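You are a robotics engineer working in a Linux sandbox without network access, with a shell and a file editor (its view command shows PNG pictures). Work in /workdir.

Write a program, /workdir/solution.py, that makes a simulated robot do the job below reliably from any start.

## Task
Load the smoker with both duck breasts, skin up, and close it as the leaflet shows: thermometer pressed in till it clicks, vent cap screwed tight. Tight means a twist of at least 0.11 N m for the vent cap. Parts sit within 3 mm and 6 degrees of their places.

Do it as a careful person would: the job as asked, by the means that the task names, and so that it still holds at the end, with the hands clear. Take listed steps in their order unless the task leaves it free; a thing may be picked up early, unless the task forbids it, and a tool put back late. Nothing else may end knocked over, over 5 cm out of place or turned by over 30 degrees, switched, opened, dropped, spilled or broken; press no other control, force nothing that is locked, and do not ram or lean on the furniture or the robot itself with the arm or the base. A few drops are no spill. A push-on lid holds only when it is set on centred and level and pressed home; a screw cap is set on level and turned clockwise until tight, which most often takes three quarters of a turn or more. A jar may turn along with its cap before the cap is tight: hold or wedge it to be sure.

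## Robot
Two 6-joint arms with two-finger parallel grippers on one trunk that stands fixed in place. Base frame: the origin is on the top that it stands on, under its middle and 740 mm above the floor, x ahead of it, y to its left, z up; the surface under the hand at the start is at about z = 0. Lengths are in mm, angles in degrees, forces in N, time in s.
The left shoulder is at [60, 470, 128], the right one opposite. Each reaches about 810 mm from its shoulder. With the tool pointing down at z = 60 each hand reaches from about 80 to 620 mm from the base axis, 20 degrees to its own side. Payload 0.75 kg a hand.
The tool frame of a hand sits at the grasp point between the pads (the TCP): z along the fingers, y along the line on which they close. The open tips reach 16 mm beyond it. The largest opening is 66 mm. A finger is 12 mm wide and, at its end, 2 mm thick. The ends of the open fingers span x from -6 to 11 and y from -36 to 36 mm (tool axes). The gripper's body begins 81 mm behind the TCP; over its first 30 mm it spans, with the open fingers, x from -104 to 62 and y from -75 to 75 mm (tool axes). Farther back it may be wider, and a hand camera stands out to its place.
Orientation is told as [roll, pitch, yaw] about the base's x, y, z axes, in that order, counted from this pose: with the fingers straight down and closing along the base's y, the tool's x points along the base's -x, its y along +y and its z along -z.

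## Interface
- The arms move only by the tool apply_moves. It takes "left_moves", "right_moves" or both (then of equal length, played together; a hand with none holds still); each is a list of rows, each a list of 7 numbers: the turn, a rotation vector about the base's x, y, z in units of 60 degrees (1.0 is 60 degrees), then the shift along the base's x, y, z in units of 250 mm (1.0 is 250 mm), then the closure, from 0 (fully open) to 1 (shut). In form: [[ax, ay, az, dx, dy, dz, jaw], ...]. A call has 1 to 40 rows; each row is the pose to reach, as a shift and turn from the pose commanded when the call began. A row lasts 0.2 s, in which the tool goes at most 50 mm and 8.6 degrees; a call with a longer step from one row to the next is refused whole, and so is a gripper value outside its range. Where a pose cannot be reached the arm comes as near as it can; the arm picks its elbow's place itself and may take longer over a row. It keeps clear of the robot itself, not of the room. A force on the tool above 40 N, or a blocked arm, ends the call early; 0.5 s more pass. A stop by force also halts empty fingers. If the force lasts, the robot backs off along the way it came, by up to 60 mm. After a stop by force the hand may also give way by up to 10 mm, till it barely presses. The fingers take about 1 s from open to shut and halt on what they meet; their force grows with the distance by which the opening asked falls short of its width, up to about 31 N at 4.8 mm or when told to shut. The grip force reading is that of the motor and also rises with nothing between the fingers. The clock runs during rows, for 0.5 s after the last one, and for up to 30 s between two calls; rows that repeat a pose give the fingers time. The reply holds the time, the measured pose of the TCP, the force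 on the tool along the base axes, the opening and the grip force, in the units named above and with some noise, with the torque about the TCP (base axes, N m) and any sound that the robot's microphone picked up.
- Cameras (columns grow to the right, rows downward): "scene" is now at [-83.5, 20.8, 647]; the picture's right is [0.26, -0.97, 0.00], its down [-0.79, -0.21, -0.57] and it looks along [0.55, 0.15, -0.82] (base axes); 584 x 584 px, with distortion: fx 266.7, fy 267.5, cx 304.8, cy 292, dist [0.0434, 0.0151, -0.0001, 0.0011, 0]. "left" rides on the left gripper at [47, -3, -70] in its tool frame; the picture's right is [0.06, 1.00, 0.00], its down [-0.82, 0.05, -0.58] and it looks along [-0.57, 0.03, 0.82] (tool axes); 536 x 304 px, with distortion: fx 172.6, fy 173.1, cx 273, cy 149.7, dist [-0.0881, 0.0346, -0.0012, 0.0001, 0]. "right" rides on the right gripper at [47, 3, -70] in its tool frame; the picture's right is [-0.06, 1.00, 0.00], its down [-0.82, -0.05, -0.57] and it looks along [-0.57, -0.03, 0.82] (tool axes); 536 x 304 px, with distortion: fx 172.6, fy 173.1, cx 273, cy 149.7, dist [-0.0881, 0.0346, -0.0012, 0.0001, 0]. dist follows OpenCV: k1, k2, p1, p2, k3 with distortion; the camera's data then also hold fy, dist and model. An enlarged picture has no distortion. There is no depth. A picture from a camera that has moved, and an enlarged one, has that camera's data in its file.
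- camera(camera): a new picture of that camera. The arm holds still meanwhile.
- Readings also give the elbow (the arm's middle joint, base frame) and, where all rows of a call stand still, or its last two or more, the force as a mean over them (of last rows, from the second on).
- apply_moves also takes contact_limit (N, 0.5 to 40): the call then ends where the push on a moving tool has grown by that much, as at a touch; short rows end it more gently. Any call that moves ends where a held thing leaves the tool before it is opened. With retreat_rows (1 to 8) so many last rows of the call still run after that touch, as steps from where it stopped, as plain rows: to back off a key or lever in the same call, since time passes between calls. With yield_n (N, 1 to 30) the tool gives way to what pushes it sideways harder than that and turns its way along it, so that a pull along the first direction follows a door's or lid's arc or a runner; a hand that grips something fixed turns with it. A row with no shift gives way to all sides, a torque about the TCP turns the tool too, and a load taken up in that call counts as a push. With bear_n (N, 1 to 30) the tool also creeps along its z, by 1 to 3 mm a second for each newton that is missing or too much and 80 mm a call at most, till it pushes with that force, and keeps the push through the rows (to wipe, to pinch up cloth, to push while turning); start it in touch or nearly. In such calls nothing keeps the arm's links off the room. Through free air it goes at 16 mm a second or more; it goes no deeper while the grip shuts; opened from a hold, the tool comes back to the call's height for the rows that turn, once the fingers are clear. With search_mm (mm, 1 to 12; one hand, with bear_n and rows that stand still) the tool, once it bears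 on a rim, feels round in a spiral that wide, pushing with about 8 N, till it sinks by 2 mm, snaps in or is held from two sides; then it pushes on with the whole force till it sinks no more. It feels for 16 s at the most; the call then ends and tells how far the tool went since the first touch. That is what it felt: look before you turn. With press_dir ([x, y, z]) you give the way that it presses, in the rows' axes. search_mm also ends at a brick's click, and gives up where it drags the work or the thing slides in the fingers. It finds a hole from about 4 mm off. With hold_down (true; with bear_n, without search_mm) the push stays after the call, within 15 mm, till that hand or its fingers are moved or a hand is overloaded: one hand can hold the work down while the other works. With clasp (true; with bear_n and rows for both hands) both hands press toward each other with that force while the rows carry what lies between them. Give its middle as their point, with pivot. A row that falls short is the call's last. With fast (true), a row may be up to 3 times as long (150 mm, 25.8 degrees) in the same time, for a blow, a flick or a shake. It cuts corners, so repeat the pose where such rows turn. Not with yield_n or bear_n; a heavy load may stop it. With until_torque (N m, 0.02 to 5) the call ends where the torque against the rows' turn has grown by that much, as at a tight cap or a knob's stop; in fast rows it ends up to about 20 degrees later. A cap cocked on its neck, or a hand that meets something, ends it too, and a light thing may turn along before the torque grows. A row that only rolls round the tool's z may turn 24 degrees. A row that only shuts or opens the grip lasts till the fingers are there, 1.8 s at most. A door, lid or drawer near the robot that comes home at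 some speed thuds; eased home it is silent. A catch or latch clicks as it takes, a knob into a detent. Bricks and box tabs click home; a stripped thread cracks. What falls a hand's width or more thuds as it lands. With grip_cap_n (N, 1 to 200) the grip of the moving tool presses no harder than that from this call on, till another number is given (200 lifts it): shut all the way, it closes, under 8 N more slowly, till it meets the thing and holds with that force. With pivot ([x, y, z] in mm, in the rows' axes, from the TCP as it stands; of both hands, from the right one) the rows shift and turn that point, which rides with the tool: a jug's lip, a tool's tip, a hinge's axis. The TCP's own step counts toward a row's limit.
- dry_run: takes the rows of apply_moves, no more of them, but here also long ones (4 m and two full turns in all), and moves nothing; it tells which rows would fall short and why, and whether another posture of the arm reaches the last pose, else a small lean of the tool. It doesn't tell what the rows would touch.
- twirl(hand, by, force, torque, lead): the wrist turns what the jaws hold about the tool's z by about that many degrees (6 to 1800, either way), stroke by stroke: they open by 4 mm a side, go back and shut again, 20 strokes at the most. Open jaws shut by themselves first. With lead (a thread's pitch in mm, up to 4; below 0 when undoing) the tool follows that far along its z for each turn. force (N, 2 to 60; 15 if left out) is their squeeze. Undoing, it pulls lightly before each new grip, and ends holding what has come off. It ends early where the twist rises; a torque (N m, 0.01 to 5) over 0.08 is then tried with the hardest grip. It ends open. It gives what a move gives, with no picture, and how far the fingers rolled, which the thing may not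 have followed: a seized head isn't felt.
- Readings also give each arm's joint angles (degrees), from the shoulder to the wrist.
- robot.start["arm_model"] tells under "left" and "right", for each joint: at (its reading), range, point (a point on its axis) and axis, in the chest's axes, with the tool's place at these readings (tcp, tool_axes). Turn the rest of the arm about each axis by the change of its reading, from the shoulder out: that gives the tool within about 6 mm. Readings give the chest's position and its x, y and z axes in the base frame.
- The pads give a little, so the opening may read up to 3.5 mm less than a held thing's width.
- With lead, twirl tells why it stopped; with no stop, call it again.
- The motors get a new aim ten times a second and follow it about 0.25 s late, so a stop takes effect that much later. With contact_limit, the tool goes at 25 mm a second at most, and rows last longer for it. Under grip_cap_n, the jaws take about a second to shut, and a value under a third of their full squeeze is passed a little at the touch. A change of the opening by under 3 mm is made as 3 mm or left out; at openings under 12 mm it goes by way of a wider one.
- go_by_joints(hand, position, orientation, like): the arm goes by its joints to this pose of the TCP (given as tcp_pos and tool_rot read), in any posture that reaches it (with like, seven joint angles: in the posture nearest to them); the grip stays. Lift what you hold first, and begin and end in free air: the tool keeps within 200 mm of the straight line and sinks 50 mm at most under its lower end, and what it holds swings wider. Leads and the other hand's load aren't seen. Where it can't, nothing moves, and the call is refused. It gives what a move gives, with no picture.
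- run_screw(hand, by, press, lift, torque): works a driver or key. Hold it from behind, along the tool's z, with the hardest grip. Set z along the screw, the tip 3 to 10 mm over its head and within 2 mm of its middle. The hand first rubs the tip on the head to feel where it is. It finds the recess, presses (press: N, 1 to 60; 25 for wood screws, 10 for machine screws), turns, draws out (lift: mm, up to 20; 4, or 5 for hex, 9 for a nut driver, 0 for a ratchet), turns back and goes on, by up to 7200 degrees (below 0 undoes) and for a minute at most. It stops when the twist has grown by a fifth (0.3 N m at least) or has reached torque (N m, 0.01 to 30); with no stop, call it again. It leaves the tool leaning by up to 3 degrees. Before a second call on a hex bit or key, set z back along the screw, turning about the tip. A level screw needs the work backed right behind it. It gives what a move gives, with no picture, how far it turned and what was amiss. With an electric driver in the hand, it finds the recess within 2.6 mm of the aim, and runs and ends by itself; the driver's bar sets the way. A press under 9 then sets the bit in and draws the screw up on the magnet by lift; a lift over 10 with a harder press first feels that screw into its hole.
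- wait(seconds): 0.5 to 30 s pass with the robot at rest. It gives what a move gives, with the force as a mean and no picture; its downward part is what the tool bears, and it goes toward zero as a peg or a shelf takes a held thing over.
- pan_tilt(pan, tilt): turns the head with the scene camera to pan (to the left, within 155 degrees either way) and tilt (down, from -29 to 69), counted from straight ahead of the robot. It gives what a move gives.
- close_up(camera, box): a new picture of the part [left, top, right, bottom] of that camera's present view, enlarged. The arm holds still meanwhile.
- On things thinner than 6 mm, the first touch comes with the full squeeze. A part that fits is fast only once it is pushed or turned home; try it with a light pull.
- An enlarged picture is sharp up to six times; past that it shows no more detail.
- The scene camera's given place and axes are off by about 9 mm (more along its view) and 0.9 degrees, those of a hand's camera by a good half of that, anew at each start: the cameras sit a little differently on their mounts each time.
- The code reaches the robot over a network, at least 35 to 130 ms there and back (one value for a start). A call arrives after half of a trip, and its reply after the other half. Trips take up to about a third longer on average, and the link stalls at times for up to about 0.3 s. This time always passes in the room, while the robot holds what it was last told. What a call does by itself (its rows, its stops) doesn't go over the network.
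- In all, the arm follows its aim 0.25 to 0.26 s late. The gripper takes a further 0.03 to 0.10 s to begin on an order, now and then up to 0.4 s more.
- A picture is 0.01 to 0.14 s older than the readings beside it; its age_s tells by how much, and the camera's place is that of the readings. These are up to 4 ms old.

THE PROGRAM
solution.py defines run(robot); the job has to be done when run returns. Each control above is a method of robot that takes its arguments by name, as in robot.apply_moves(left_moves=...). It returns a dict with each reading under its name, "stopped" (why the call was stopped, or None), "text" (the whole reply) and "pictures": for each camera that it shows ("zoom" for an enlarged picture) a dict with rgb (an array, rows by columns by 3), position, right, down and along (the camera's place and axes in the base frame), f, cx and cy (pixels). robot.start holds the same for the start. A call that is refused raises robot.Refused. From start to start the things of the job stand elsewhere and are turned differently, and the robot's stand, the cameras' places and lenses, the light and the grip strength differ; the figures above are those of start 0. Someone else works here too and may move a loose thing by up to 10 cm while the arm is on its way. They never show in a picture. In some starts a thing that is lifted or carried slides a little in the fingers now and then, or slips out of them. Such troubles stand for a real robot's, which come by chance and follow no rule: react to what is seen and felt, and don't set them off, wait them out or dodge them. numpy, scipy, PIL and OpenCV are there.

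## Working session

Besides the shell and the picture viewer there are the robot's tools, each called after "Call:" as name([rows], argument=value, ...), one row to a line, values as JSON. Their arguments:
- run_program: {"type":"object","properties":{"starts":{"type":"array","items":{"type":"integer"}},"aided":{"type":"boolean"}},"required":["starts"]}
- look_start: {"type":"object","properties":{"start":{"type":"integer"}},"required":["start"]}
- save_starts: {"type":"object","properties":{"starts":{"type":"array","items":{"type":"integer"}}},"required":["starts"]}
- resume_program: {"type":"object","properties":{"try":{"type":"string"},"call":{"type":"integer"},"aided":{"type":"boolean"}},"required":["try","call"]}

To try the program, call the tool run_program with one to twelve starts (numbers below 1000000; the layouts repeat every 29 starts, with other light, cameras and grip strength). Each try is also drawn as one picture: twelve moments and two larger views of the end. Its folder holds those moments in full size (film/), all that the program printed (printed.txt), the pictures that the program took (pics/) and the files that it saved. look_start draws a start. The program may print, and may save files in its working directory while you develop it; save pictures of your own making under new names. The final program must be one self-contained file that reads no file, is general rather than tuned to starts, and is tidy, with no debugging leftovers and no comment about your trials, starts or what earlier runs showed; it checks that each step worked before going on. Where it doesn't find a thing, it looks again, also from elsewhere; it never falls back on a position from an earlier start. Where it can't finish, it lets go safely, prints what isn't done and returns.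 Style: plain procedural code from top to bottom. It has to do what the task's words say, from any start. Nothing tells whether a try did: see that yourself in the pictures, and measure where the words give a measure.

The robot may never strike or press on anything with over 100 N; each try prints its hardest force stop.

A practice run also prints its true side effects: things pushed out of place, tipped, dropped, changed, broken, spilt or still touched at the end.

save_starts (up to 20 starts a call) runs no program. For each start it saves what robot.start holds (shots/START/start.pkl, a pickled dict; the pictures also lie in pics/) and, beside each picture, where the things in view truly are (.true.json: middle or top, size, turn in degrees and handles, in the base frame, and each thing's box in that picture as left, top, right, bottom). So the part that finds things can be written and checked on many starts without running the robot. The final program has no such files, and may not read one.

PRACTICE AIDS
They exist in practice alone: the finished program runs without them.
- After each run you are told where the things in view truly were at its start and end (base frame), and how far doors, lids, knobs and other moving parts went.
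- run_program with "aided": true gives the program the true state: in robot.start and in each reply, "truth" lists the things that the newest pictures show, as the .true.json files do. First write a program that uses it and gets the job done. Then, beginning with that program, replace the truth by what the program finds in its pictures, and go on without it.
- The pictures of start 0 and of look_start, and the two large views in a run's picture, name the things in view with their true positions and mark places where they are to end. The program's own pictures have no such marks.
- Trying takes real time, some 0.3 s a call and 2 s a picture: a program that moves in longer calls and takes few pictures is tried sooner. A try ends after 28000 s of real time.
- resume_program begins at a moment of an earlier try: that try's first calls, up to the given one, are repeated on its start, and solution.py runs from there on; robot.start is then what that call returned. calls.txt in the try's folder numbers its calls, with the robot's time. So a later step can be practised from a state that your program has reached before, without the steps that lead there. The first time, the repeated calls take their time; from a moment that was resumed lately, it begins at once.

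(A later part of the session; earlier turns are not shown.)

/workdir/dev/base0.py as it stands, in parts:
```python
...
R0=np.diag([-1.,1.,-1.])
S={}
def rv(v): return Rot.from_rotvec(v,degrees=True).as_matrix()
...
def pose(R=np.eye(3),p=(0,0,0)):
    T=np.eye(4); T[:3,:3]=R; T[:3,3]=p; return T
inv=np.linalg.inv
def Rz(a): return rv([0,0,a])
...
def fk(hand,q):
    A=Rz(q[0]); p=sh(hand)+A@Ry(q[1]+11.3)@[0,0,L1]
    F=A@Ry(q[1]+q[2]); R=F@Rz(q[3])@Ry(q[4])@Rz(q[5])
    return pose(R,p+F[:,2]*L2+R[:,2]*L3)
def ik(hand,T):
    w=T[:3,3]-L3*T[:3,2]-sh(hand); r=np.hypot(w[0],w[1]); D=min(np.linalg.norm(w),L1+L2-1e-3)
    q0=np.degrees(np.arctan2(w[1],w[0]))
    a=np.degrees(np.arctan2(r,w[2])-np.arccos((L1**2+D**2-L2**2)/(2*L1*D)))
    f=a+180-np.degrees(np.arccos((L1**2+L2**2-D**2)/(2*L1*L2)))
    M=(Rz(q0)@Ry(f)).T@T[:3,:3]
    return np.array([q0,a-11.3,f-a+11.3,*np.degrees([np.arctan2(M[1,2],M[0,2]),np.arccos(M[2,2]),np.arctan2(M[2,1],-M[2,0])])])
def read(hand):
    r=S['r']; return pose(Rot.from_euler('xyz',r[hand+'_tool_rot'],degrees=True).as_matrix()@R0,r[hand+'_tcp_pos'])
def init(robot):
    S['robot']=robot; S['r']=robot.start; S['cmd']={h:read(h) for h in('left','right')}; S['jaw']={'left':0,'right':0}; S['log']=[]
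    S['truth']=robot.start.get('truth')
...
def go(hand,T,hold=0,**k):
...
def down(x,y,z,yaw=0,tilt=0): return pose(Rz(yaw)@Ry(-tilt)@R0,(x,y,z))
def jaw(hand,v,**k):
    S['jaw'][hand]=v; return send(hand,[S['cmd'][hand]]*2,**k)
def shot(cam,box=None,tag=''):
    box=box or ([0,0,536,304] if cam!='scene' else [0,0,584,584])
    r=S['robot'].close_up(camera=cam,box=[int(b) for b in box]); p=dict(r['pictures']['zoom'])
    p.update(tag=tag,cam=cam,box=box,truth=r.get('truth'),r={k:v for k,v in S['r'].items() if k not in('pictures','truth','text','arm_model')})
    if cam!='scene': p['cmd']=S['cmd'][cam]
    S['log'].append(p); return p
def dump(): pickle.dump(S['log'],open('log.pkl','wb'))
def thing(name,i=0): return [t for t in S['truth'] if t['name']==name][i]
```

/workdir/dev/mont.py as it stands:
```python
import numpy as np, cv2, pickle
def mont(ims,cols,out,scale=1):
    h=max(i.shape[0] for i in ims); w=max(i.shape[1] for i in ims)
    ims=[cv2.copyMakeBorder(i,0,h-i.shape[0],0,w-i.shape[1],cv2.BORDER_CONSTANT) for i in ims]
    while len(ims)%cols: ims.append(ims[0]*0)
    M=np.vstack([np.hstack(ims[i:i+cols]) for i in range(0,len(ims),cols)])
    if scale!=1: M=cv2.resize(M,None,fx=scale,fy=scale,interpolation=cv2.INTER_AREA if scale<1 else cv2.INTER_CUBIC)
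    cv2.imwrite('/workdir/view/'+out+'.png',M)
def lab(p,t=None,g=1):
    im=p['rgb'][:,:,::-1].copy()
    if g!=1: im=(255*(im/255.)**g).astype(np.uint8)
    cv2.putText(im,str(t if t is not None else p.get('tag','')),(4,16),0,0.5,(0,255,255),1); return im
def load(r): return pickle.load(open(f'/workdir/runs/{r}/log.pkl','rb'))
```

View /workdir/view/a.png

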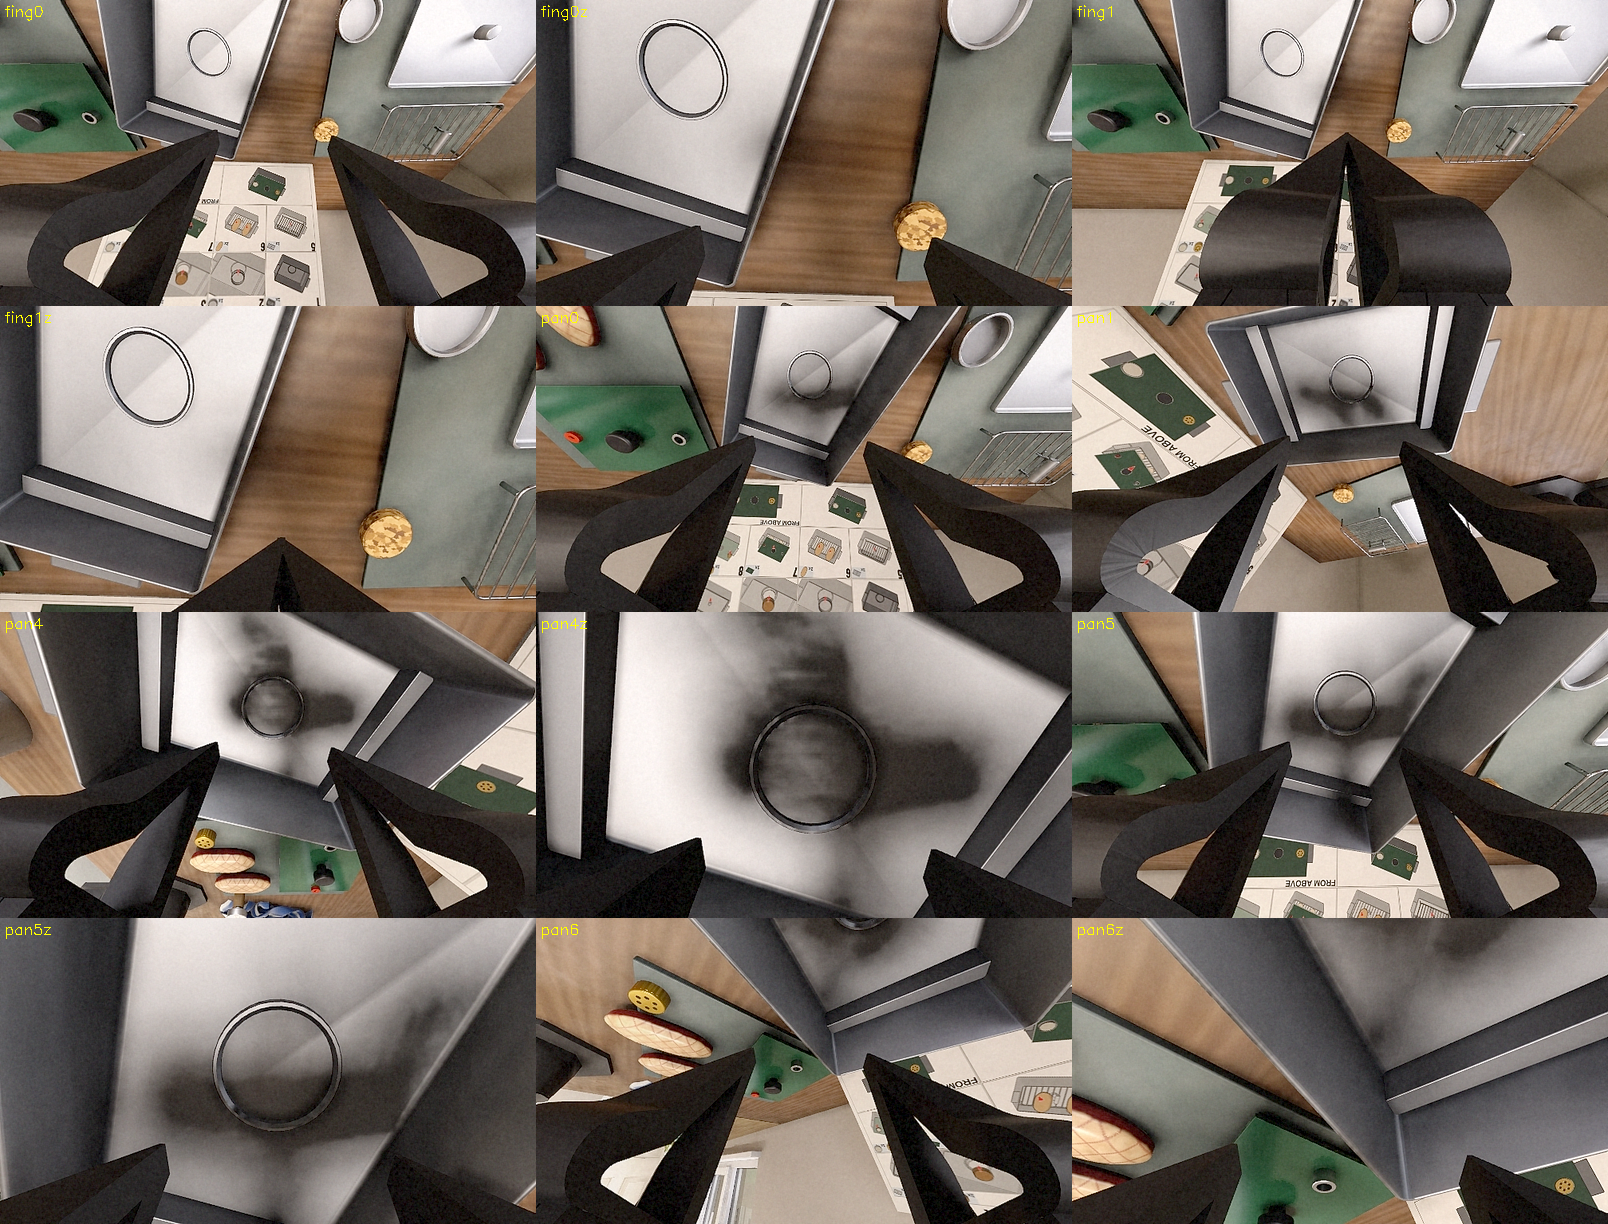

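View /workdir/view/b.png

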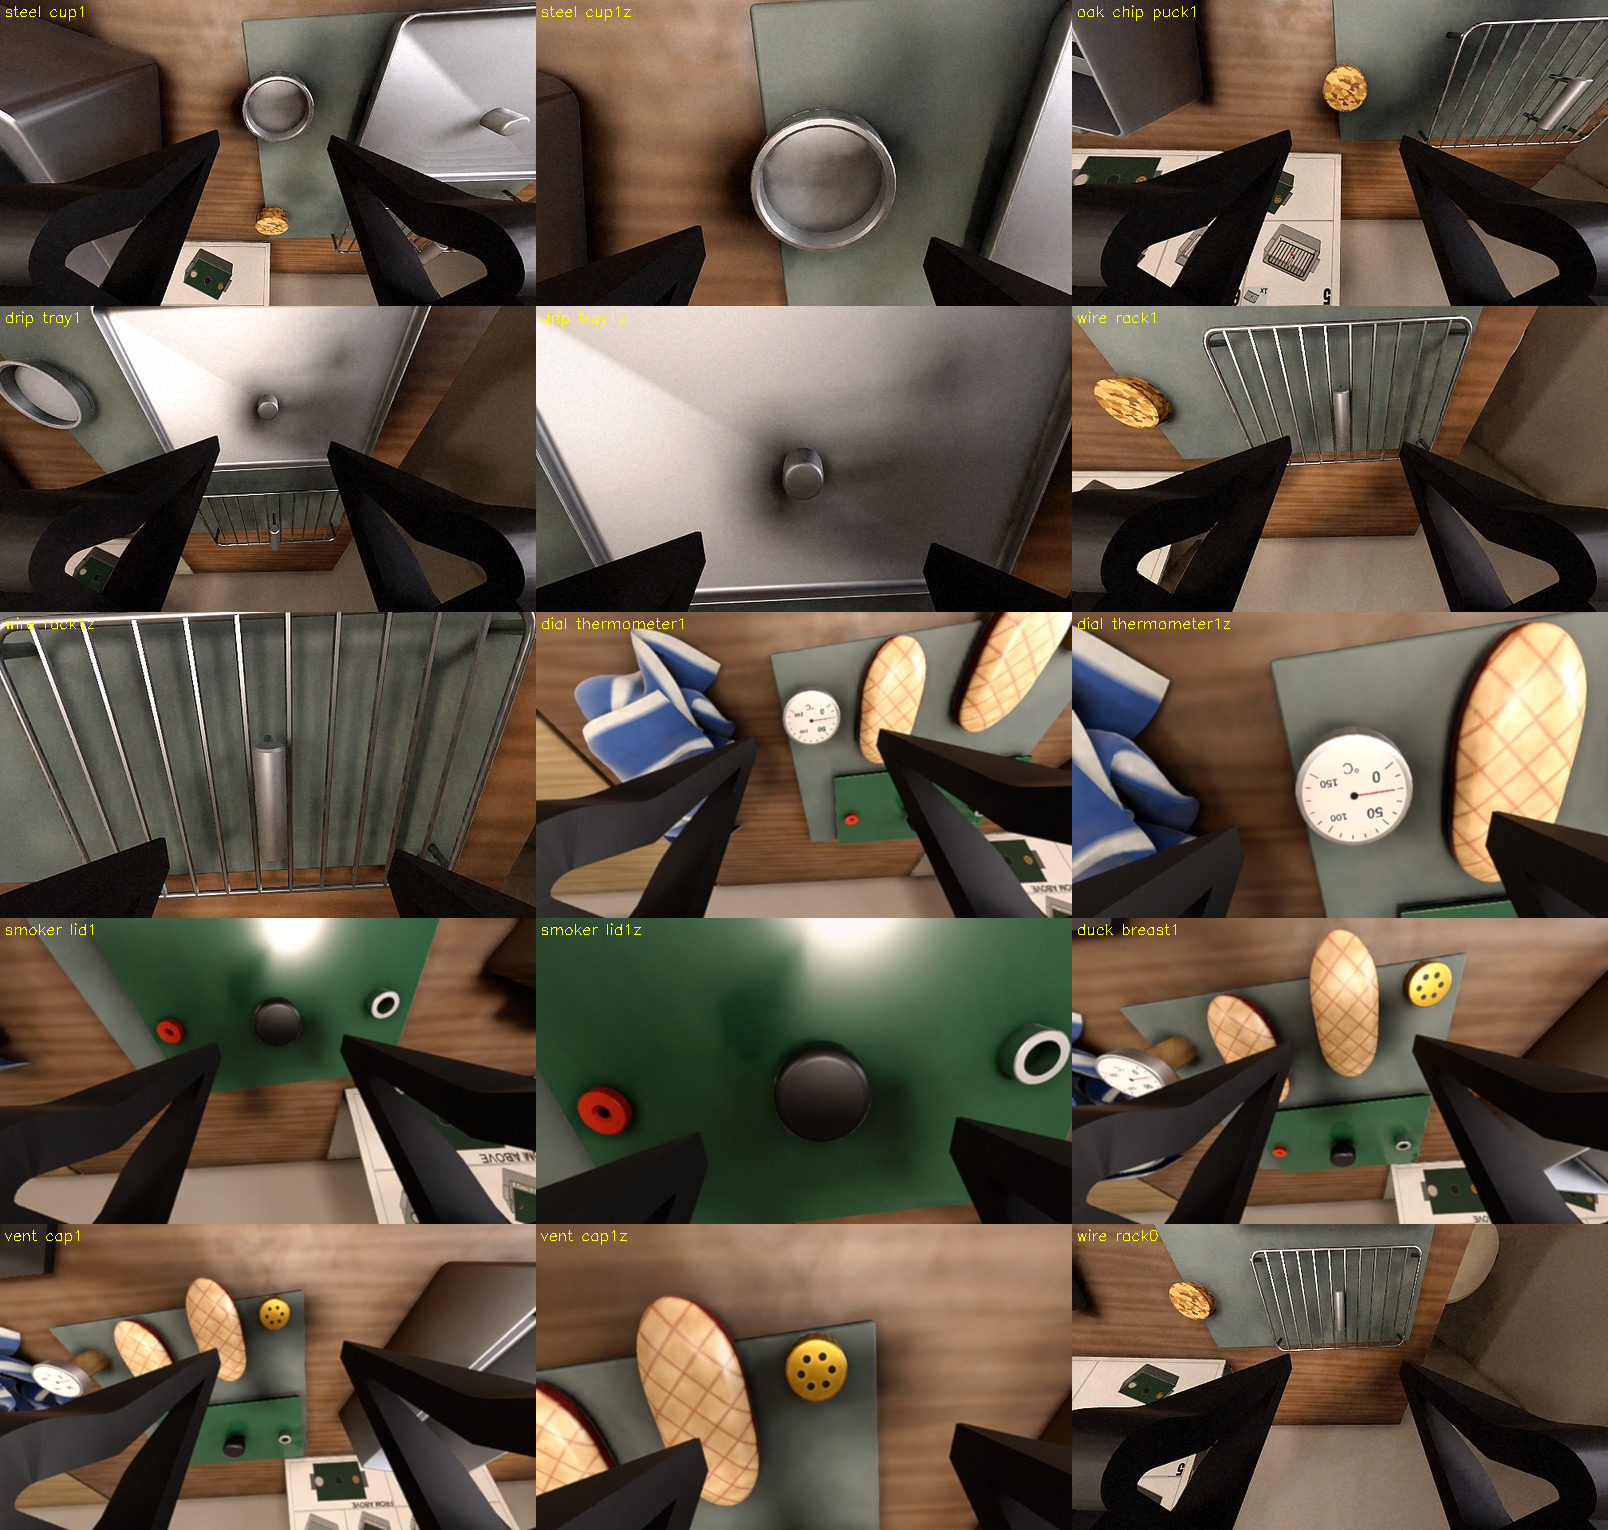

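```bash
cd /workdir/dev; cat > fit0.py <<'EOF'
from base0 import *
def campose(p): return pose(np.array([p['right'],p['down'],p['along']]).T,p['position'])
def orth(T):
    u,_,v=np.linalg.svd(T[:3,:3]); return pose(u@v,T[:3,3])
def app(T,X): return X@T[:3,:3].T+T[:3,3]
def proj(p,X):
    z=np.maximum(X[...,2],1)
    return np.stack([X[...,0]/z*p['f']+p['cx'],X[...,1]/z*p['f']+p['cy']],-1)
def nudge(d): return pose(rv(d[3:]),d[:3])
def grads(p):
    if 'g' not in p:
        im=cv2.GaussianBlur(np.log(p['rgb'].astype(np.float32)+20),(0,0),0.9)
        p['g']=(cv2.Sobel(im,-1,1,0,scale=1/8),cv2.Sobel(im,-1,0,1,scale=1/8))
    return p['g']
def peaks(p,uv,n,R,K=8,s0=0.015):
    ks=np.arange(-R-1,R+2,dtype=np.float32); t=n[:,::-1]*[1,-1]
    gx=gy=0
    for a in(-2,0,2):
        m=((uv+a*t)[:,None]+ks[None,:,None]*n[:,None]).astype(np.float32)
        G=grads(p); gx=gx+cv2.remap(G[0],m,None,cv2.INTER_LINEAR)/3; gy=gy+cv2.remap(G[1],m,None,cv2.INTER_LINEAR)/3
    gn=np.linalg.norm(gx*n[:,0,None,None]+gy*n[:,1,None,None],axis=2)/1.73
    gt=np.linalg.norm(gx*t[:,0,None,None]+gy*t[:,1,None,None],axis=2)/1.73
    a,b,c=gn[:,:-2],gn[:,1:-1],gn[:,2:]
    s=np.where((b>a)&(b>=c),np.maximum(b-2*gt[:,1:-1],0),0)
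    off=ks[1:-1]+np.clip(0.5*(a-c)/np.minimum(a-2*b+c,-1e-9),-.5,.5)
    i=np.argsort(-s,1)[:,:K]; s=np.take_along_axis(s,i,1)
    return np.take_along_axis(off,i,1), s*s/(s*s+s0*s0)
def seg(a,b,step=6):
    a,b=np.array(a,float),np.array(b,float); L=np.linalg.norm(b-a); n=max(1,int(L/step))
    t=(np.arange(n)+.5)/n
    return np.hstack([a+t[:,None]*(b-a),np.tile((b-a)/L,(n,1))])
def circ(r,z,c=(0,0),n=36):
    a=(np.arange(n)+.5)*2*np.pi/n
    return np.stack([c[0]+r*np.cos(a),c[1]+r*np.sin(a),0*a+z,-np.sin(a),np.cos(a),0*a],1)
def hyps(J,off,w,sig,H=1500,rng=np.random.default_rng(0)):
    N,d=J.shape; m=np.zeros((H,d)); C=np.tile(np.eye(d),(H,1,1)); ar=np.arange(H)
    pr=w.max(1)+1e-6; pr/=pr.sum()
    for step in range(d+4):
        i=rng.choice(N,H,p=pr); j=J[i]; Cj=np.einsum('hab,hb->ha',C,j); var=(Cj*j).sum(1)+sig**2
        e=off[i]-(j*m).sum(1)[:,None]
        l=np.log(w[i]+1e-9)-.5*e*e/var[:,None]+rng.gumbel(size=e.shape)
        k=l.argmax(1); e=e[ar,k]; ok=(l[ar,k]>-3.5)/var
        m+=Cj*(e*ok)[:,None]; C-=Cj[:,:,None]*Cj[:,None,:]*ok[:,None,None]
    return m
def polish(J,off,w,sig,m,m0=0,it=6):
    for _ in range(it):
        e=off-(J@m)[:,None]; l=w*np.exp(-.5*e*e/sig**2); k=l.argmax(1); ar=np.arange(len(J)); W=l[ar,k]
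        A=J.T@(J*W[:,None])/sig**2/4+np.eye(len(m))
        m=m+np.linalg.solve(A,J.T@(W*e[ar,k])/sig**2/4-(m+m0))
    return m,W.sum()-2*((m+m0)**2).sum(),W,A
def fit(obs,d,rounds=((1,2.0),(0,1.5),(0,1.0),(0,0.8)),x=None):
    """obs(x, keep) -> list of (pic, edges in camera frame Nx6, visible)"""
    x=np.zeros(d) if x is None else x.copy()
    for wide,sig in rounds:
        base=obs(x); st=[obs(x+0.01*e) for e in np.eye(d)]
        Js,Os,Ws=[],[],[]
        for k,(p,E,vis) in enumerate(base):
            uv=proj(p,E[:,:3]); t=proj(p,E[:,:3]+0.5*E[:,3:])-uv; t/=np.linalg.norm(t,axis=1)[:,None]+1e-9; n=t[:,::-1]*[-1,1]
            h,w=p['rgb'].shape[:2]
            ok=vis&(E[:,2]>20)&(uv[:,0]>3)&(uv[:,0]<w-4)&(uv[:,1]>3)&(uv[:,1]<h-4)
            if 'mask' in p: ok[ok]=p['mask'][uv[ok,1].astype(int),uv[ok,0].astype(int)]==0
            if not ok.any(): continue
            J=np.stack([((proj(p,s[k][1][:,:3])-uv)*n).sum(1)/0.01 for s in st],1)[ok]
            R=int(min(60,2.5*np.linalg.norm(J,axis=1).mean()+4)) if wide else 6
            o,w=peaks(p,uv[ok],n[ok],R); Js.append(J); Os.append(o); Ws.append(w)
        J,o,w=map(np.vstack,(Js,Os,Ws))
        ms=[np.zeros(d)]
        if wide:
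            m=hyps(J,o,w,sig); sub=slice(None,None,max(1,len(J)//200))
            sc=(w[sub]*np.exp(-.5*(o[sub]-(m@J[sub].T)[:,:,None])**2/(1.5*sig)**2)).max(2).sum(1)
            ms+=list(m[np.argsort(-sc)[:20]])
        m,sc,W,A=max((polish(J,o,w,sig,m,x) for m in ms),key=lambda r:r[1]); x=x+m
    return x,W.mean(),np.linalg.inv(A),len(W)
def appE(T,E): return np.hstack([app(T,E[:,:3]),E[:,3:]@T[:3,:3].T])
def draw(p,E,vis,sc=2,im=None,g=0.8,col=(0,0,255)):
    if im is None: im=cv2.resize((255*(p['rgb'][:,:,::-1]/255.)**g).astype(np.uint8),None,fx=sc,fy=sc,interpolation=cv2.INTER_CUBIC)
    for u in proj(p,E[vis&(E[:,2]>5),:3]):
        if abs(u).max()<5000: cv2.circle(im,tuple(np.round(((u+.5)*sc-.5)*8).astype(int)),8,col,-1,cv2.LINE_AA,3)
    return im
EOF
cat > m_pan.py <<'EOF'
from fit0 import *
from mont import *
G=dict(lx=100.,lo=117.,lz=32.,ly=66.,fz=2.,ri=29.,ro=32.,rz=6.,t=2.5,hz=80.,hy=35.)
def pan(G,eye):
    E=[];V=[]
    def add(e,v=True,inside=False):
        v=np.ones(len(e),bool)&v
        if inside:
            k=(94-e[:,2])/(eye[2]-e[:,2]); q=e[:,:2]+np.minimum(k,1)[:,None]*(eye[:2]-e[:,:2]); v&=(abs(q)<[115,77]).all(1)
        E.append(e);V.append(v)
    for s in(-1,1):
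        for t in(0,G['t']):
            add(seg((-110,s*(82.5-t),94),(110,s*(82.5-t),94),10)); add(seg((s*(120-t),-72,94),(s*(120-t),72,94),10))
        add(seg((s*G['lx'],-60,G['lz']),(s*G['lx'],60,G['lz'])),inside=True)
        add(seg((s*G['lo'],-60,G['lz']),(s*G['lo'],60,G['lz'])),inside=True)
        add(seg((s*G['lx'],-60,G['fz']),(s*G['lx'],60,G['fz'])),s*eye[0]<95,inside=True)
        add(seg((-90,s*(82.5-G['t']),G['fz']),(90,s*(82.5-G['t']),G['fz']),10),inside=True)
        add(seg((s*142,-24,G['hz']),(s*142,24,G['hz'])),s*eye[0]>-50)
    add(circ(G['ri'],G['rz']),inside=True); add(circ(G['ro'],G['rz']),inside=True)
    return np.vstack(E),np.concatenate(V)
if __name__=='__main__':
    L=load('004_start0') if 0 else None
    import json
    p=json.load(open('/workdir/runs/004_start0/pics/006_zoom.json')); p['rgb']=cv2.imread('/workdir/runs/004_start0/pics/006_zoom.png')[:,:,::-1]
    C=orth(campose(p)); T0=pose(Rz(-89),(319,218,0)); keys=list(G)
    def obs(x):
        T=inv(C)@T0@nudge(x[:6]*[8,8,8,1,1,1]); g={k:G[k]+(x[6+i]*5 if len(x)>6 else 0) for i,k in enumerate(keys)}
        E,v=pan(g,inv(T)[:3,3]); return [(p,appE(T,E),v)]
    x,q,_,n=fit(obs,6); print(x*[8,8,8,1,1,1],q)
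    cv2.imwrite('/workdir/view/a.png',draw(*obs(x)[0]))
EOF
python3 m_pan.py
```

```text
[-0.44465842 -1.45165796  5.40880723 -0.16887479 -0.76795296 -0.39964611] 0.7057565303155525
```

View /workdir/view/a.png

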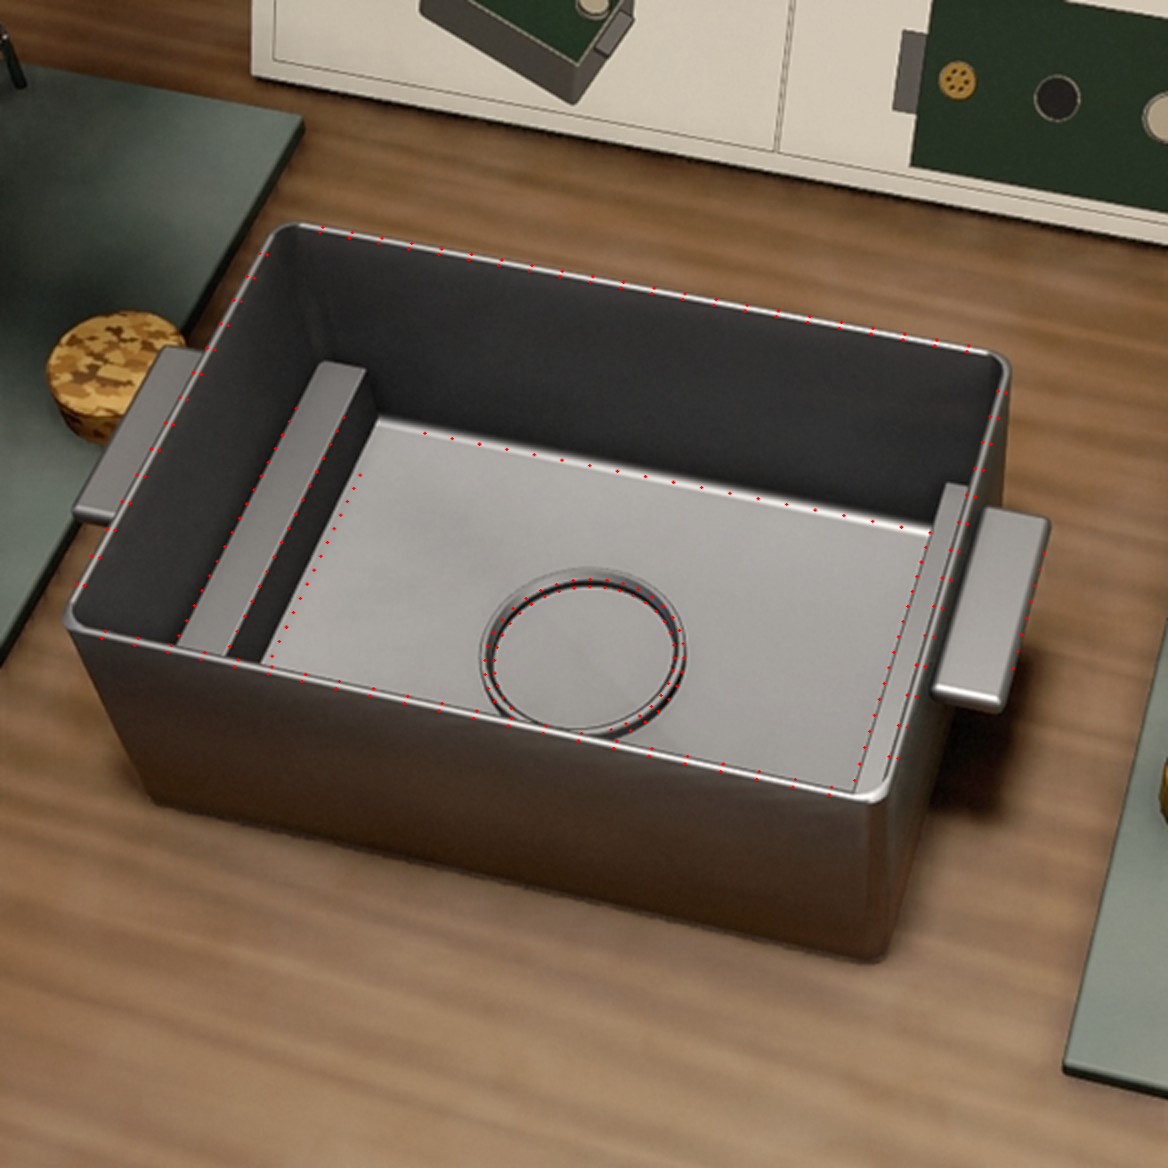

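```bash
cd /workdir/dev; cat > m_pan2.py <<'EOF'
from m_pan import *
import json
np.set_printoptions(precision=1,suppress=True,linewidth=160)
def fmask(p):
    h,w=p['rgb'].shape[:2]; m=np.zeros((h,w),np.uint8)
    for poly in ([(-50,195),(205,118),(226,122),(226,150),(180,330),(-50,330)],[(590,190),(340,122),(322,125),(322,150),(370,330),(590,330)]):
        u=(np.array(poly,float)-[273,150])/166*p['f']+[p['cx'],p['cy']]
        cv2.fillPoly(m,[u.astype(np.int32)],1)
    p['mask']=m
G.update(fz=4,rz=9,lz=34,ri=29.5,ro=32.5)
views=[]
for run in('006_start1','006_start18'):
    L=load(run)
    for i in [0]+list(range(16,32,2)):
        t=[t for t in L[i]['truth'] if t['name']=='smoker pan']
        if t: T0=pose(Rz(t[0]['yaw']),t[0]['centre'][:2]+[0])
        for p in L[i:i+2]: fmask(p)
        views.append(dict(ps=L[i:i+2],T0=T0,C=orth(campose(L[i])),tag=run+L[i]['tag']))
p=json.load(open('/workdir/runs/004_start0/pics/006_zoom.json')); p['rgb']=cv2.imread('/workdir/runs/004_start0/pics/006_zoom.png')[:,:,::-1]
views.append(dict(ps=[p],T0=pose(Rz(-89),(319,218,0)),C=orth(campose(p)),tag='scene'))
sc=np.array([8,8,8,3,3,3.])
def vobs(v,x,g):
    T=inv(v['C']@nudge(x*(sc if v['tag']!='scene' else sc/[1,1,1,3,3,3])))@v['T0']; E,vis=pan(g,inv(T)[:3,3]); return [(p,appE(T,E),vis) for p in v['ps']]
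for it in range(2):
    for v in views:
        v['x'],v['q'],_,n=fit(lambda x:vobs(v,x,G),6,rounds=((1,2),(1,1.5),(0,1.5),(0,1)),x=v.get('x'))
    good=[v for v in views if v['q']>0.5]; keys=[k for k in G if k not in('ly','hy')]; nk=len(keys)
    def obs(x):
        g=dict(G); g.update({k:G[k]+x[i]*3 for i,k in enumerate(keys)})
        return sum((vobs(v,x[nk+6*i:nk+6*i+6],g) for i,v in enumerate(good)),[])
    x,q,_,n=fit(obs,nk+6*len(good),rounds=((0,2),(0,1.5),(0,1),(0,1)),x=np.concatenate([np.zeros(nk)]+[v['x'] for v in good]))
    G.update({k:round(G[k]+x[i]*3,2) for i,k in enumerate(keys)}); print(G,q)
    for i,v in enumerate(good): v['x']=x[nk+6*i:nk+6*i+6]
for v in views:
    Ct=v['C']@nudge(v['x']*sc); r=v['ps'][0].get('r')
    print(v['tag'],round(v['q'],2),'dpos',Ct[:3,3]-v['C'][:3,3],'drot',vec(Ct[:3,:3]@v['C'][:3,:3].T),r and r['left_joint angles'])
mont([draw(*vobs(views[i],views[i]['x'],G)[j]) for i,j in((0,0),(2,0),(5,1),(15,0))],2,'a',0.75)
EOF
time python3 m_pan2.py
```

```text
{'lx': np.float64(101.54), 'lo': np.float64(118.35), 'lz': np.float64(27.87), 'ly': 66.0, 'fz': np.float64(3.11), 'ri': np.float64(28.73), 'ro': np.float64(32.05), 'rz': np.float64(7.6), 't': np.float64(2.24), 'hz': np.float64(80.18), 'hy': 35.0} 0.7759457777590466
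{'lx': np.float64(101.54), 'lo': np.float64(118.37), 'lz': np.float64(27.62), 'ly': 66.0, 'fz': np.float64(2.86), 'ri': np.float64(28.65), 'ro': np.float64(31.86), 'rz': np.float64(7.43), 't': np.float64(2.34), 'hz': np.float64(80.07), 'hy': 35.0} 0.7859557895740218
006_start1fing0 0.82 dpos [ -1.9 -12.5   4.5] drot [ 2.5 -0.9 -0.3] [52.6, 21.4, 0.0, 59.3, -0.1, 100.1, 52.5]
006_start1pan0 0.8 dpos [-9.  -7.8 -2.3] drot [ 0.6 -2.2 -0. ] [59.9, 40.5, 0.0, 33.2, -0.1, 106.1, 59.7]
006_start1pan1 0.84 dpos [ -5.  -12.7  -1.5] drot [ 0.2 -2.5 -0.2] [60.4, 41.6, 0.0, 31.1, -1.0, 107.6, 119.8]
006_start1pan2 0.79 dpos [-4.9  0.7 -0.6] drot [ 0.7 -1.9 -0.4] [59.9, 42.1, 0.0, 31.0, 1.0, 107.7, 0.3]
006_start1pan3 0.83 dpos [-2.7  3.1  2.1] drot [ 0.1 -3.6 -0.1] [59.7, 45.6, 0.0, 24.3, 1.0, 112.1, -79.6]
006_start1pan4 0.76 dpos [-1.   4.1 -0.8] drot [ 0.3 -2.  -0.5] [59.7, 40.0, 0.0, 51.1, 1.2, 91.6, -30.8]
006_start1pan5 0.76 dpos [-9.  -5.3 -2.5] drot [-0.  -2.1 -0.8] [60.0, 38.7, 0.0, 53.4, 0.2, 89.4, 59.9]
006_start1pan6 0.83 dpos [-6.1 -0.9 -1.8] drot [ 0.4 -2.  -1.6] [64.9, 31.8, 0.0, 63.3, -6.2, 62.8, 16.4]
006_start1pan7 0.8 dpos [-9.3 -7.7 -2.3] drot [ 0.5 -2.2  0. ] [60.4, 40.3, 0.0, 33.5, -0.3, 105.9, 60.0]
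006_start18fing0 0.77 dpos [-5.4 -9.2 -1.1] drot [ 1.3 -1.1  2.4] [49.5, 2.7, 0.0, 78.4, 0.0, 99.4, 49.4]
006_start18pan0 0.82 dpos [-7.  -7.3 -3. ] drot [ 0.8 -1.5  2.2] [49.6, 19.7, 0.0, 68.2, 0.0, 92.6, 49.5]
006_start18pan1 0.71 dpos [-4.  -2.4 -0.3] drot [-0.8 -2.2  1.3] [50.2, 20.3, 0.0, 67.3, -0.7, 92.7, 110.2]
006_start18pan2 0.77 dpos [-9.5 -1.6 -1.4] drot [ 1.3 -1.7  2.4] [49.6, 20.4, 0.0, 67.8, 0.8, 92.7, -10.1]
006_start18pan3 0.76 dpos [-0.4  2.4  1.5] drot [ 1.7 -1.5  2.4] [48.1, 21.8, 0.0, 66.0, 0.3, 93.9, -84.2]
006_start18pan4 0.67 dpos [-6.4  1.9 -1.2] drot [ 1.5 -1.6  1.9] [49.2, 21.6, 0.0, 77.9, 1.1, 80.9, -41.4]
006_start18pan5 0.76 dpos [-5.8 -6.2 -3.7] drot [ 0.7 -1.   1.9] [49.8, 21.6, 0.0, 79.8, 0.0, 79.0, 49.4]
006_start18pan6 0.77 dpos [-5.6  0.  -3.4] drot [0.1 0.  1.1] [54.6, 15.8, 0.0, 88.3, -1.6, 52.9, 5.3]
006_start18pan7 0.81 dpos [-6.7 -7.5 -3.2] drot [ 0.8 -1.4  2.3] [50.0, 19.8, 0.0, 68.2, 0.0, 91.8, 49.5]
scene 0.87 dpos [ 4.  -6.6  0.3] drot [0.7 1.4 0.7] None
real	0m26.241s
user	0m33.754s
sys	0m0.707s
```

View /workdir/view/a.png

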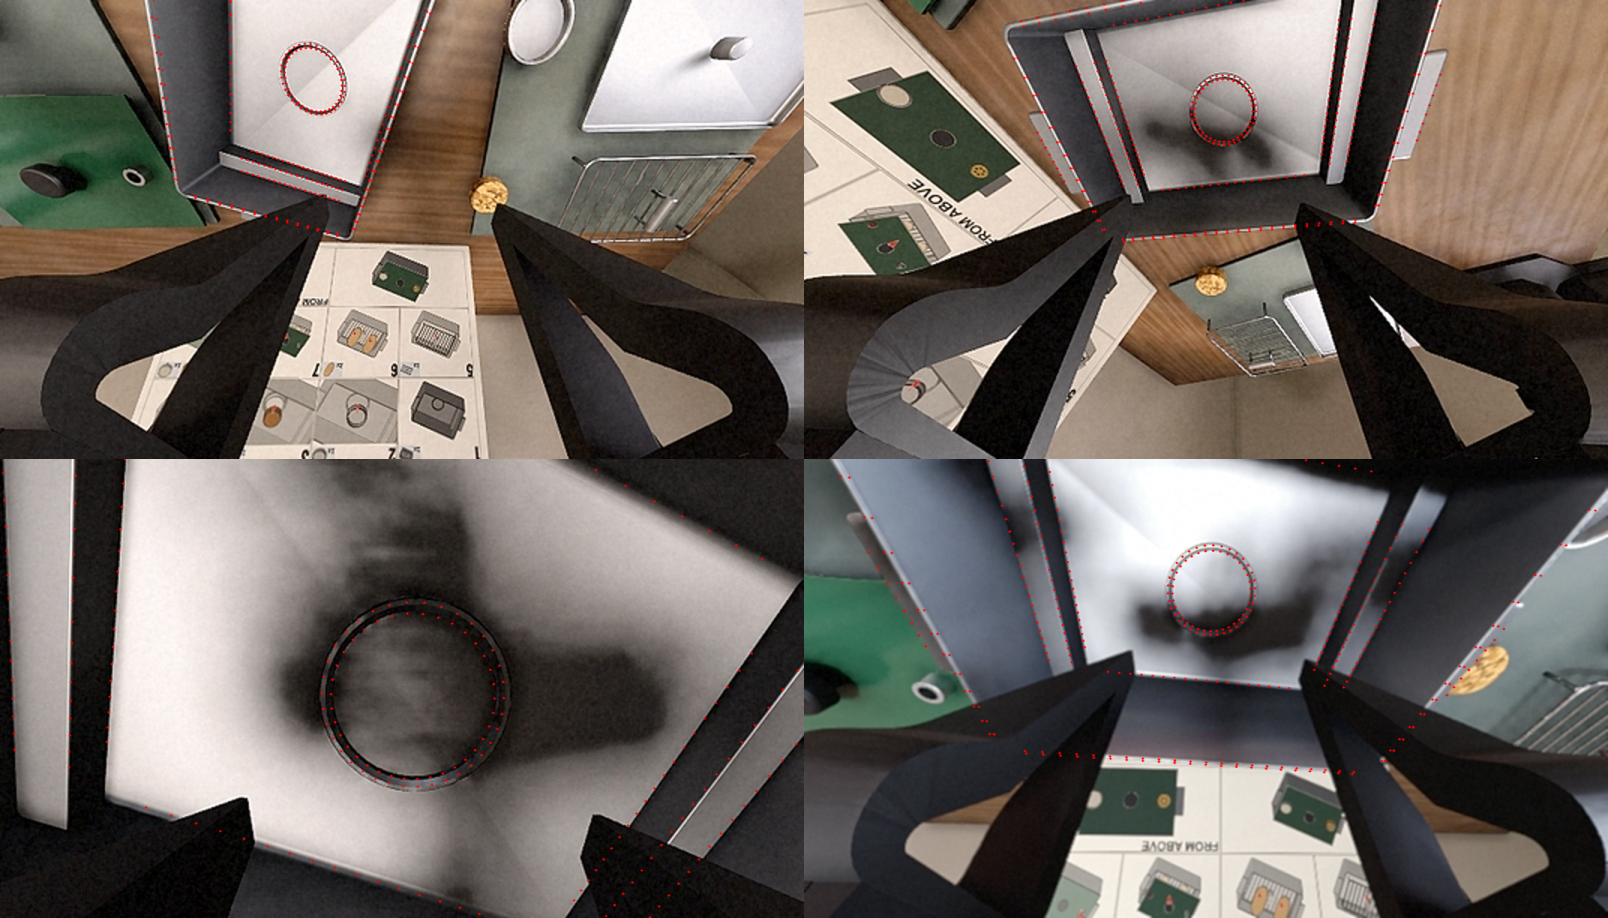

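```bash
cd /workdir; cat >> dev/base0.py <<'EOF'
def zoom(cam,X,half,tag=''):
    """close-up round world point X, half size in mm"""
    p0=S['robot'].start['pictures'][cam]
    C=pose(np.array([p0['right'],p0['down'],p0['along']]).T,p0['position'])
    if cam!='scene':
        r=S['robot'].start; T0=pose(Rot.from_euler('xyz',r[cam+'_tool_rot'],degrees=True).as_matrix()@R0,r[cam+'_tcp_pos'])
        C=read(cam)@inv(T0)@C
    x=(inv(C)@[*X,1])[:3]; u=x[:2]/x[2]*p0['f']+[p0['cx'],p0['cy']]; h=half/x[2]*p0['f']
    H,W=p0['rgb'].shape[:2]
    return shot(cam,[max(0,u[0]-h),max(0,u[1]-h),min(W,u[0]+h),min(H,u[1]+h)],tag)
EOF
cat > solution.py <<'EOF'
import sys; sys.path.insert(0,'/workdir/dev')
from base0 import *
def run(robot):
    init(robot)
    rng=np.random.default_rng(1)
    for h in('left','right'):
        go(h,down(300,420 if h=='left' else -420,260))
    for h in('left','right'):
        for j in (0,0.25,0.5,0.75,1):
            r=jaw(h,j); shot(h,tag=f'fing{j}'); shot(h,[170,95,375,212],f'fing{j}z')
        jaw(h,0)
    c=thing('smoker pan')['centre']; zoom('scene',c,160,'scenepan')
    yaw=(thing('smoker pan')['yaw']+90+90)%180-90
    if yaw>20: yaw-=180
    T=down(c[0],c[1],175,yaw); T=T@pose(p=(15,0,0)); q=ik('left',T); go('left',T)
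    for j in range(6):
        for a in (1,2,1,0,-1,-2,-1,0):
            qq=q.copy(); qq[j]+=a*(1.2 if j<3 else 2.5)
            go('left',fk('left',qq),hold=1); shot('left',tag=f'hys{j}')
    for k in range(20):
        T=down(c[0]+rng.uniform(-50,20),c[1]+rng.uniform(-20,70),rng.uniform(150,210),rng.uniform(-150,60),rng.uniform(-12,12))
        go('left',T,hold=1); shot('left',tag='rnd')
        if k%4==0: zoom('left',[c[0],c[1],5],48,'ring')
    go('left',down(300,400,220))
    for h,n,z,half in (('left','steel cup',55,45),('left','oak chip puck',60,40),('left','drip tray',75,25),('left','wire rack',105,45),('right','dial thermometer',90,45),('right','smoker lid',95,35),('right','duck breast',70,80),('right','vent cap',55,30)):
        c=np.array(thing(n)['centre'])
        near=np.hypot(*(c-thing('smoker pan')['centre'])[:2])<240
        go(h,down(c[0],c[1],170),hold=1); shot(h,tag=n)
        for dx,yaw in ((0,0),(-50,0),(-50,70 if h=='left' else -70),(-50,-70 if h=='left' else 70)):
            T=down(c[0],c[1],z+(60 if near else 0),yaw)@pose(p=(-dx,0,0))
            go(h,T,hold=1); shot(h,tag=n); zoom(h,c,half*1.2,n+'z')
        go(h,down(c[0],c[1],200))
    for h in('left','right'):
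        go(h,down(250,620 if h=='left' else -620,300))
    for t in S['truth']:
        if 'towel' not in t['name'] and 'leaflet' not in t['name']: zoom('scene',t['centre'],max(t['size'])*0.7+10,'scene '+t['name'])
    dump()
EOF
```

```text
(no output)
```

Call:
run_program(starts=[18,21,16], aided=true)

```text
start 18: the program ran to its end; ended at 290 s after 327 calls; force stops 0; side effects: none; picture: runs/007_start18/film.png
truly, at the start (base frame, mm): smoker pan middle [357.0, 118.0, 47.0], turned -92.0 degrees; steel cup middle [280.0, 331.0, 17.0], turned -6.0 degrees; oak chip puck middle [397.0, 336.0, 19.0], turned -121.0 degrees; drip tray middle [264.0, 529.0, 20.0], turned 115.0 degrees; wire rack middle [456.0, 528.0, 37.0], turned -88.0 degrees; duck breast middle [280.0, -165.0, 22.0], turned -85.0 degrees; duck breast middle [280.0, -255.0, 22.0], turned -93.0 degrees; smoker lid middle [443.0, -190.0, 29.0], turned -90.0 degrees; dial thermometer middle [283.0, -333.0, 22.0], turned 99.0 degrees; vent cap middle [171.0, -50.0, 9.0], turned -36.0 degrees; duck board middle [373.0, -210.0, 22.0], turned -90.0 degrees; smoker leaflet middle [650.0, 147.0, 133.0], turned -89.0 degrees; rack board middle [370.0, 480.0, 5.0], turned -88.0 degrees
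truly, at the end (base frame, mm): smoker pan middle [357.0, 118.0, 47.0], turned -92.0 degrees; steel cup middle [280.0, 331.0, 17.0], turned -6.0 degrees; oak chip puck middle [397.0, 336.0, 19.0], turned -121.0 degrees; drip tray middle [264.0, 529.0, 20.0], turned 115.0 degrees; wire rack middle [456.0, 528.0, 37.0], turned -88.0 degrees; duck breast middle [280.0, -165.0, 22.0], turned -85.0 degrees; duck breast middle [280.0, -255.0, 22.0], turned -93.0 degrees; smoker lid middle [443.0, -190.0, 29.0], turned -90.0 degrees; dial thermometer middle [283.0, -333.0, 22.0], turned 99.0 degrees; vent cap middle [171.0, -50.0, 9.0], turned -36.0 degrees; blue tea towel middle [324.0, -489.0, 27.0], its own corners [[218.0, -419.0, 1.0], [353.0, -493.0, 1.0], [464.0, -475.0, 4.0], [230.0, -460.0, 38.0]], 15% lying open; rack board middle [370.0, 480.0, 5.0], turned -88.0 degrees

start 21: the program ran to its end; ended at 289 s after 327 calls; force stops 0; side effects: none; picture: runs/007_start21/film.png
truly, at the start (base frame, mm): smoker pan middle [308.0, 120.0, 47.0], turned -90.0 degrees; steel cup middle [448.0, 320.0, 17.0], turned 14.0 degrees; oak chip puck middle [279.0, 306.0, 19.0], turned 97.0 degrees; drip tray middle [295.0, 510.0, 20.0], turned -90.0 degrees; wire rack middle [460.0, 510.0, 37.0], turned -90.0 degrees; duck breast middle [264.0, -167.0, 22.0], turned -86.0 degrees; duck breast middle [263.0, -257.0, 22.0], turned -94.0 degrees; smoker lid middle [495.0, -243.0, 29.0], turned -22.0 degrees; dial thermometer middle [126.0, -311.0, 25.0], turned 37.0 degrees; vent cap middle [215.0, -69.0, 18.0], turned 23.0 degrees; rack board middle [373.0, 465.0, 5.0], turned -90.0 degrees; duck board middle [357.0, -213.0, 22.0], turned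 -91.0 degrees; smoker leaflet middle [649.0, 123.0, 133.0], turned -90.0 degrees
truly, at the end (base frame, mm): smoker pan middle [308.0, 120.0, 47.0], turned -90.0 degrees; steel cup middle [448.0, 320.0, 17.0], turned 14.0 degrees; oak chip puck middle [279.0, 306.0, 19.0], turned 97.0 degrees; drip tray middle [295.0, 510.0, 20.0], turned -90.0 degrees; wire rack middle [460.0, 510.0, 37.0], turned -90.0 degrees; duck breast middle [264.0, -167.0, 22.0], turned -86.0 degrees; duck breast middle [263.0, -257.0, 22.0], turned -94.0 degrees; smoker lid middle [495.0, -243.0, 29.0], turned -22.0 degrees; dial thermometer middle [126.0, -311.0, 25.0], turned 37.0 degrees; vent cap middle [215.0, -69.0, 18.0], turned 23.0 degrees; blue tea towel middle [324.0, -489.0, 27.0], its own corners [[218.0, -420.0, 1.0], [353.0, -493.0, 1.0], [464.0, -475.0, 4.0], [229.0, -460.0, 38.0]], 15% lying open; rack board middle [373.0, 465.0, 5.0], turned -90.0 degrees

start 16: the program ran to its end; ended at 268 s after 328 calls; force stops 0; side effects: none; picture: runs/007_start16/film.png
truly, at the start (base frame, mm): smoker pan middle [328.0, 140.0, 47.0], turned -10.0 degrees; steel cup middle [220.0, 311.0, 17.0], turned -12.0 degrees; oak chip puck middle [335.0, 345.0, 19.0], turned 84.0 degrees; drip tray middle [294.0, 505.0, 20.0], turned -91.0 degrees; wire rack middle [459.0, 502.0, 37.0], turned -91.0 degrees; duck breast middle [280.0, -165.0, 22.0], turned -85.0 degrees; duck breast middle [165.0, -265.0, 13.0], turned -5.0 degrees; smoker lid middle [443.0, -190.0, 29.0], turned -90.0 degrees; dial thermometer middle [263.0, -330.0, 35.0], turned -90.0 degrees; vent cap middle [166.0, -87.0, 9.0], turned 41.0 degrees; duck board middle [373.0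, -210.0, 22.0], turned -90.0 degrees; rack board middle [371.0, 459.0, 5.0], turned -91.0 degrees; smoker leaflet middle [642.0, 140.0, 133.0], turned -90.0 degrees
truly, at the end (base frame, mm): smoker pan middle [328.0, 140.0, 47.0], turned -10.0 degrees; steel cup middle [220.0, 311.0, 17.0], turned -12.0 degrees; oak chip puck middle [335.0, 345.0, 19.0], turned 84.0 degrees; drip tray middle [294.0, 505.0, 20.0], turned -91.0 degrees; wire rack middle [460.0, 449.0, 37.0], turned -91.0 degrees; duck breast middle [280.0, -165.0, 22.0], turned -85.0 degrees; duck breast middle [165.0, -265.0, 13.0], turned -5.0 degrees; smoker lid middle [443.0, -190.0, 29.0], turned -90.0 degrees; dial thermometer middle [263.0, -330.0, 35.0], turned -90.0 degrees; vent cap middle [166.0, -87.0, 9.0], turned 41.0 degrees; blue tea towel middle [324.0, -489.0, 27.0], its own corners [[218.0, -420.0, 1.0], [353.0, -493.0, 1.0], [464.0, -475.0, 4.0], [229.0, -460.0, 38.0]], 15% lying open; rack board middle [371.0, 459.0, 5.0], turned -91.0 degrees
```

```bash
cd /workdir/dev; ls ../runs; python3 -c "
from mont import *
import os
for r in ('007_start18','007_start21','007_start16'):
    print(os.path.getmtime(f'/workdir/runs/{r}/log.pkl')-os.path.getmtime(f'/workdir/runs/{r}/solution.py'))
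L=load('007_start21')
print([(i,p['tag']) for i,p in enumerate(L) if i==0 or p['tag'].rstrip('z')!=L[i-1]['tag'].rstrip('z')])
f=lambda L,t:[lab(p,i,g=0.8) for i,p in enumerate(L) if p['tag']==t]
mont(f(L,'ring')[:3]+f(L,'steel cupz')[:3]+f(L,'oak chip puckz')[1:]+f(L,'drip trayz')[:3]+f(L,'wire rackz')[1:],3,'a')
L2=load('007_start18');L3=load('007_start16')
mont(f(L,'dial thermometerz')[1:]+f(L2,'dial thermometerz')[1:]+f(L3,'dial thermometerz')[1:]+f(L,'smoker lidz')[1:2]+f(L,'duck breastz')[2:]+f(L,'vent capz')[:3],3,'b')
"
```

```text
002_start1
004_start0
005_start0
006_start1
006_start18
007_start16
007_start18
007_start21
522.1696031093597
516.0030949115753
495.5506920814514
[(0, 'fing0'), (2, 'fing0.25'), (4, 'fing0.5'), (6, 'fing0.75'), (8, 'fing1'), (10, 'fing0'), (12, 'fing0.25'), (14, 'fing0.5'), (16, 'fing0.75'), (18, 'fing1'), (20, 'scenepan'), (21, 'hys0'), (29, 'hys1'), (37, 'hys2'), (45, 'hys3'), (53, 'hys4'), (61, 'hys5'), (69, 'rnd'), (70, 'ring'), (71, 'rnd'), (75, 'ring'), (76, 'rnd'), (80, 'ring'), (81, 'rnd'), (85, 'ring'), (86, 'rnd'), (90, 'ring'), (91, 'rnd'), (94, 'steel cup'), (103, 'oak chip puck'), (112, 'drip tray'), (121, 'wire rack'), (130, 'dial thermometer'), (139, 'smoker lid'), (148, 'duck breast'), (157, 'vent cap'), (166, 'scene smoker pan'), (167, 'scene steel cup'), (168, 'scene oak chip puck'), (169, 'scene drip tray'), (170, 'scene wire rack'), (171, 'scene duck breast'), (173, 'scene smoker lid'), (174, 'scene dial thermometer'), (175, 'scene vent cap'), (176, 'scene rack board'), (177, 'scene duck board')]
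```

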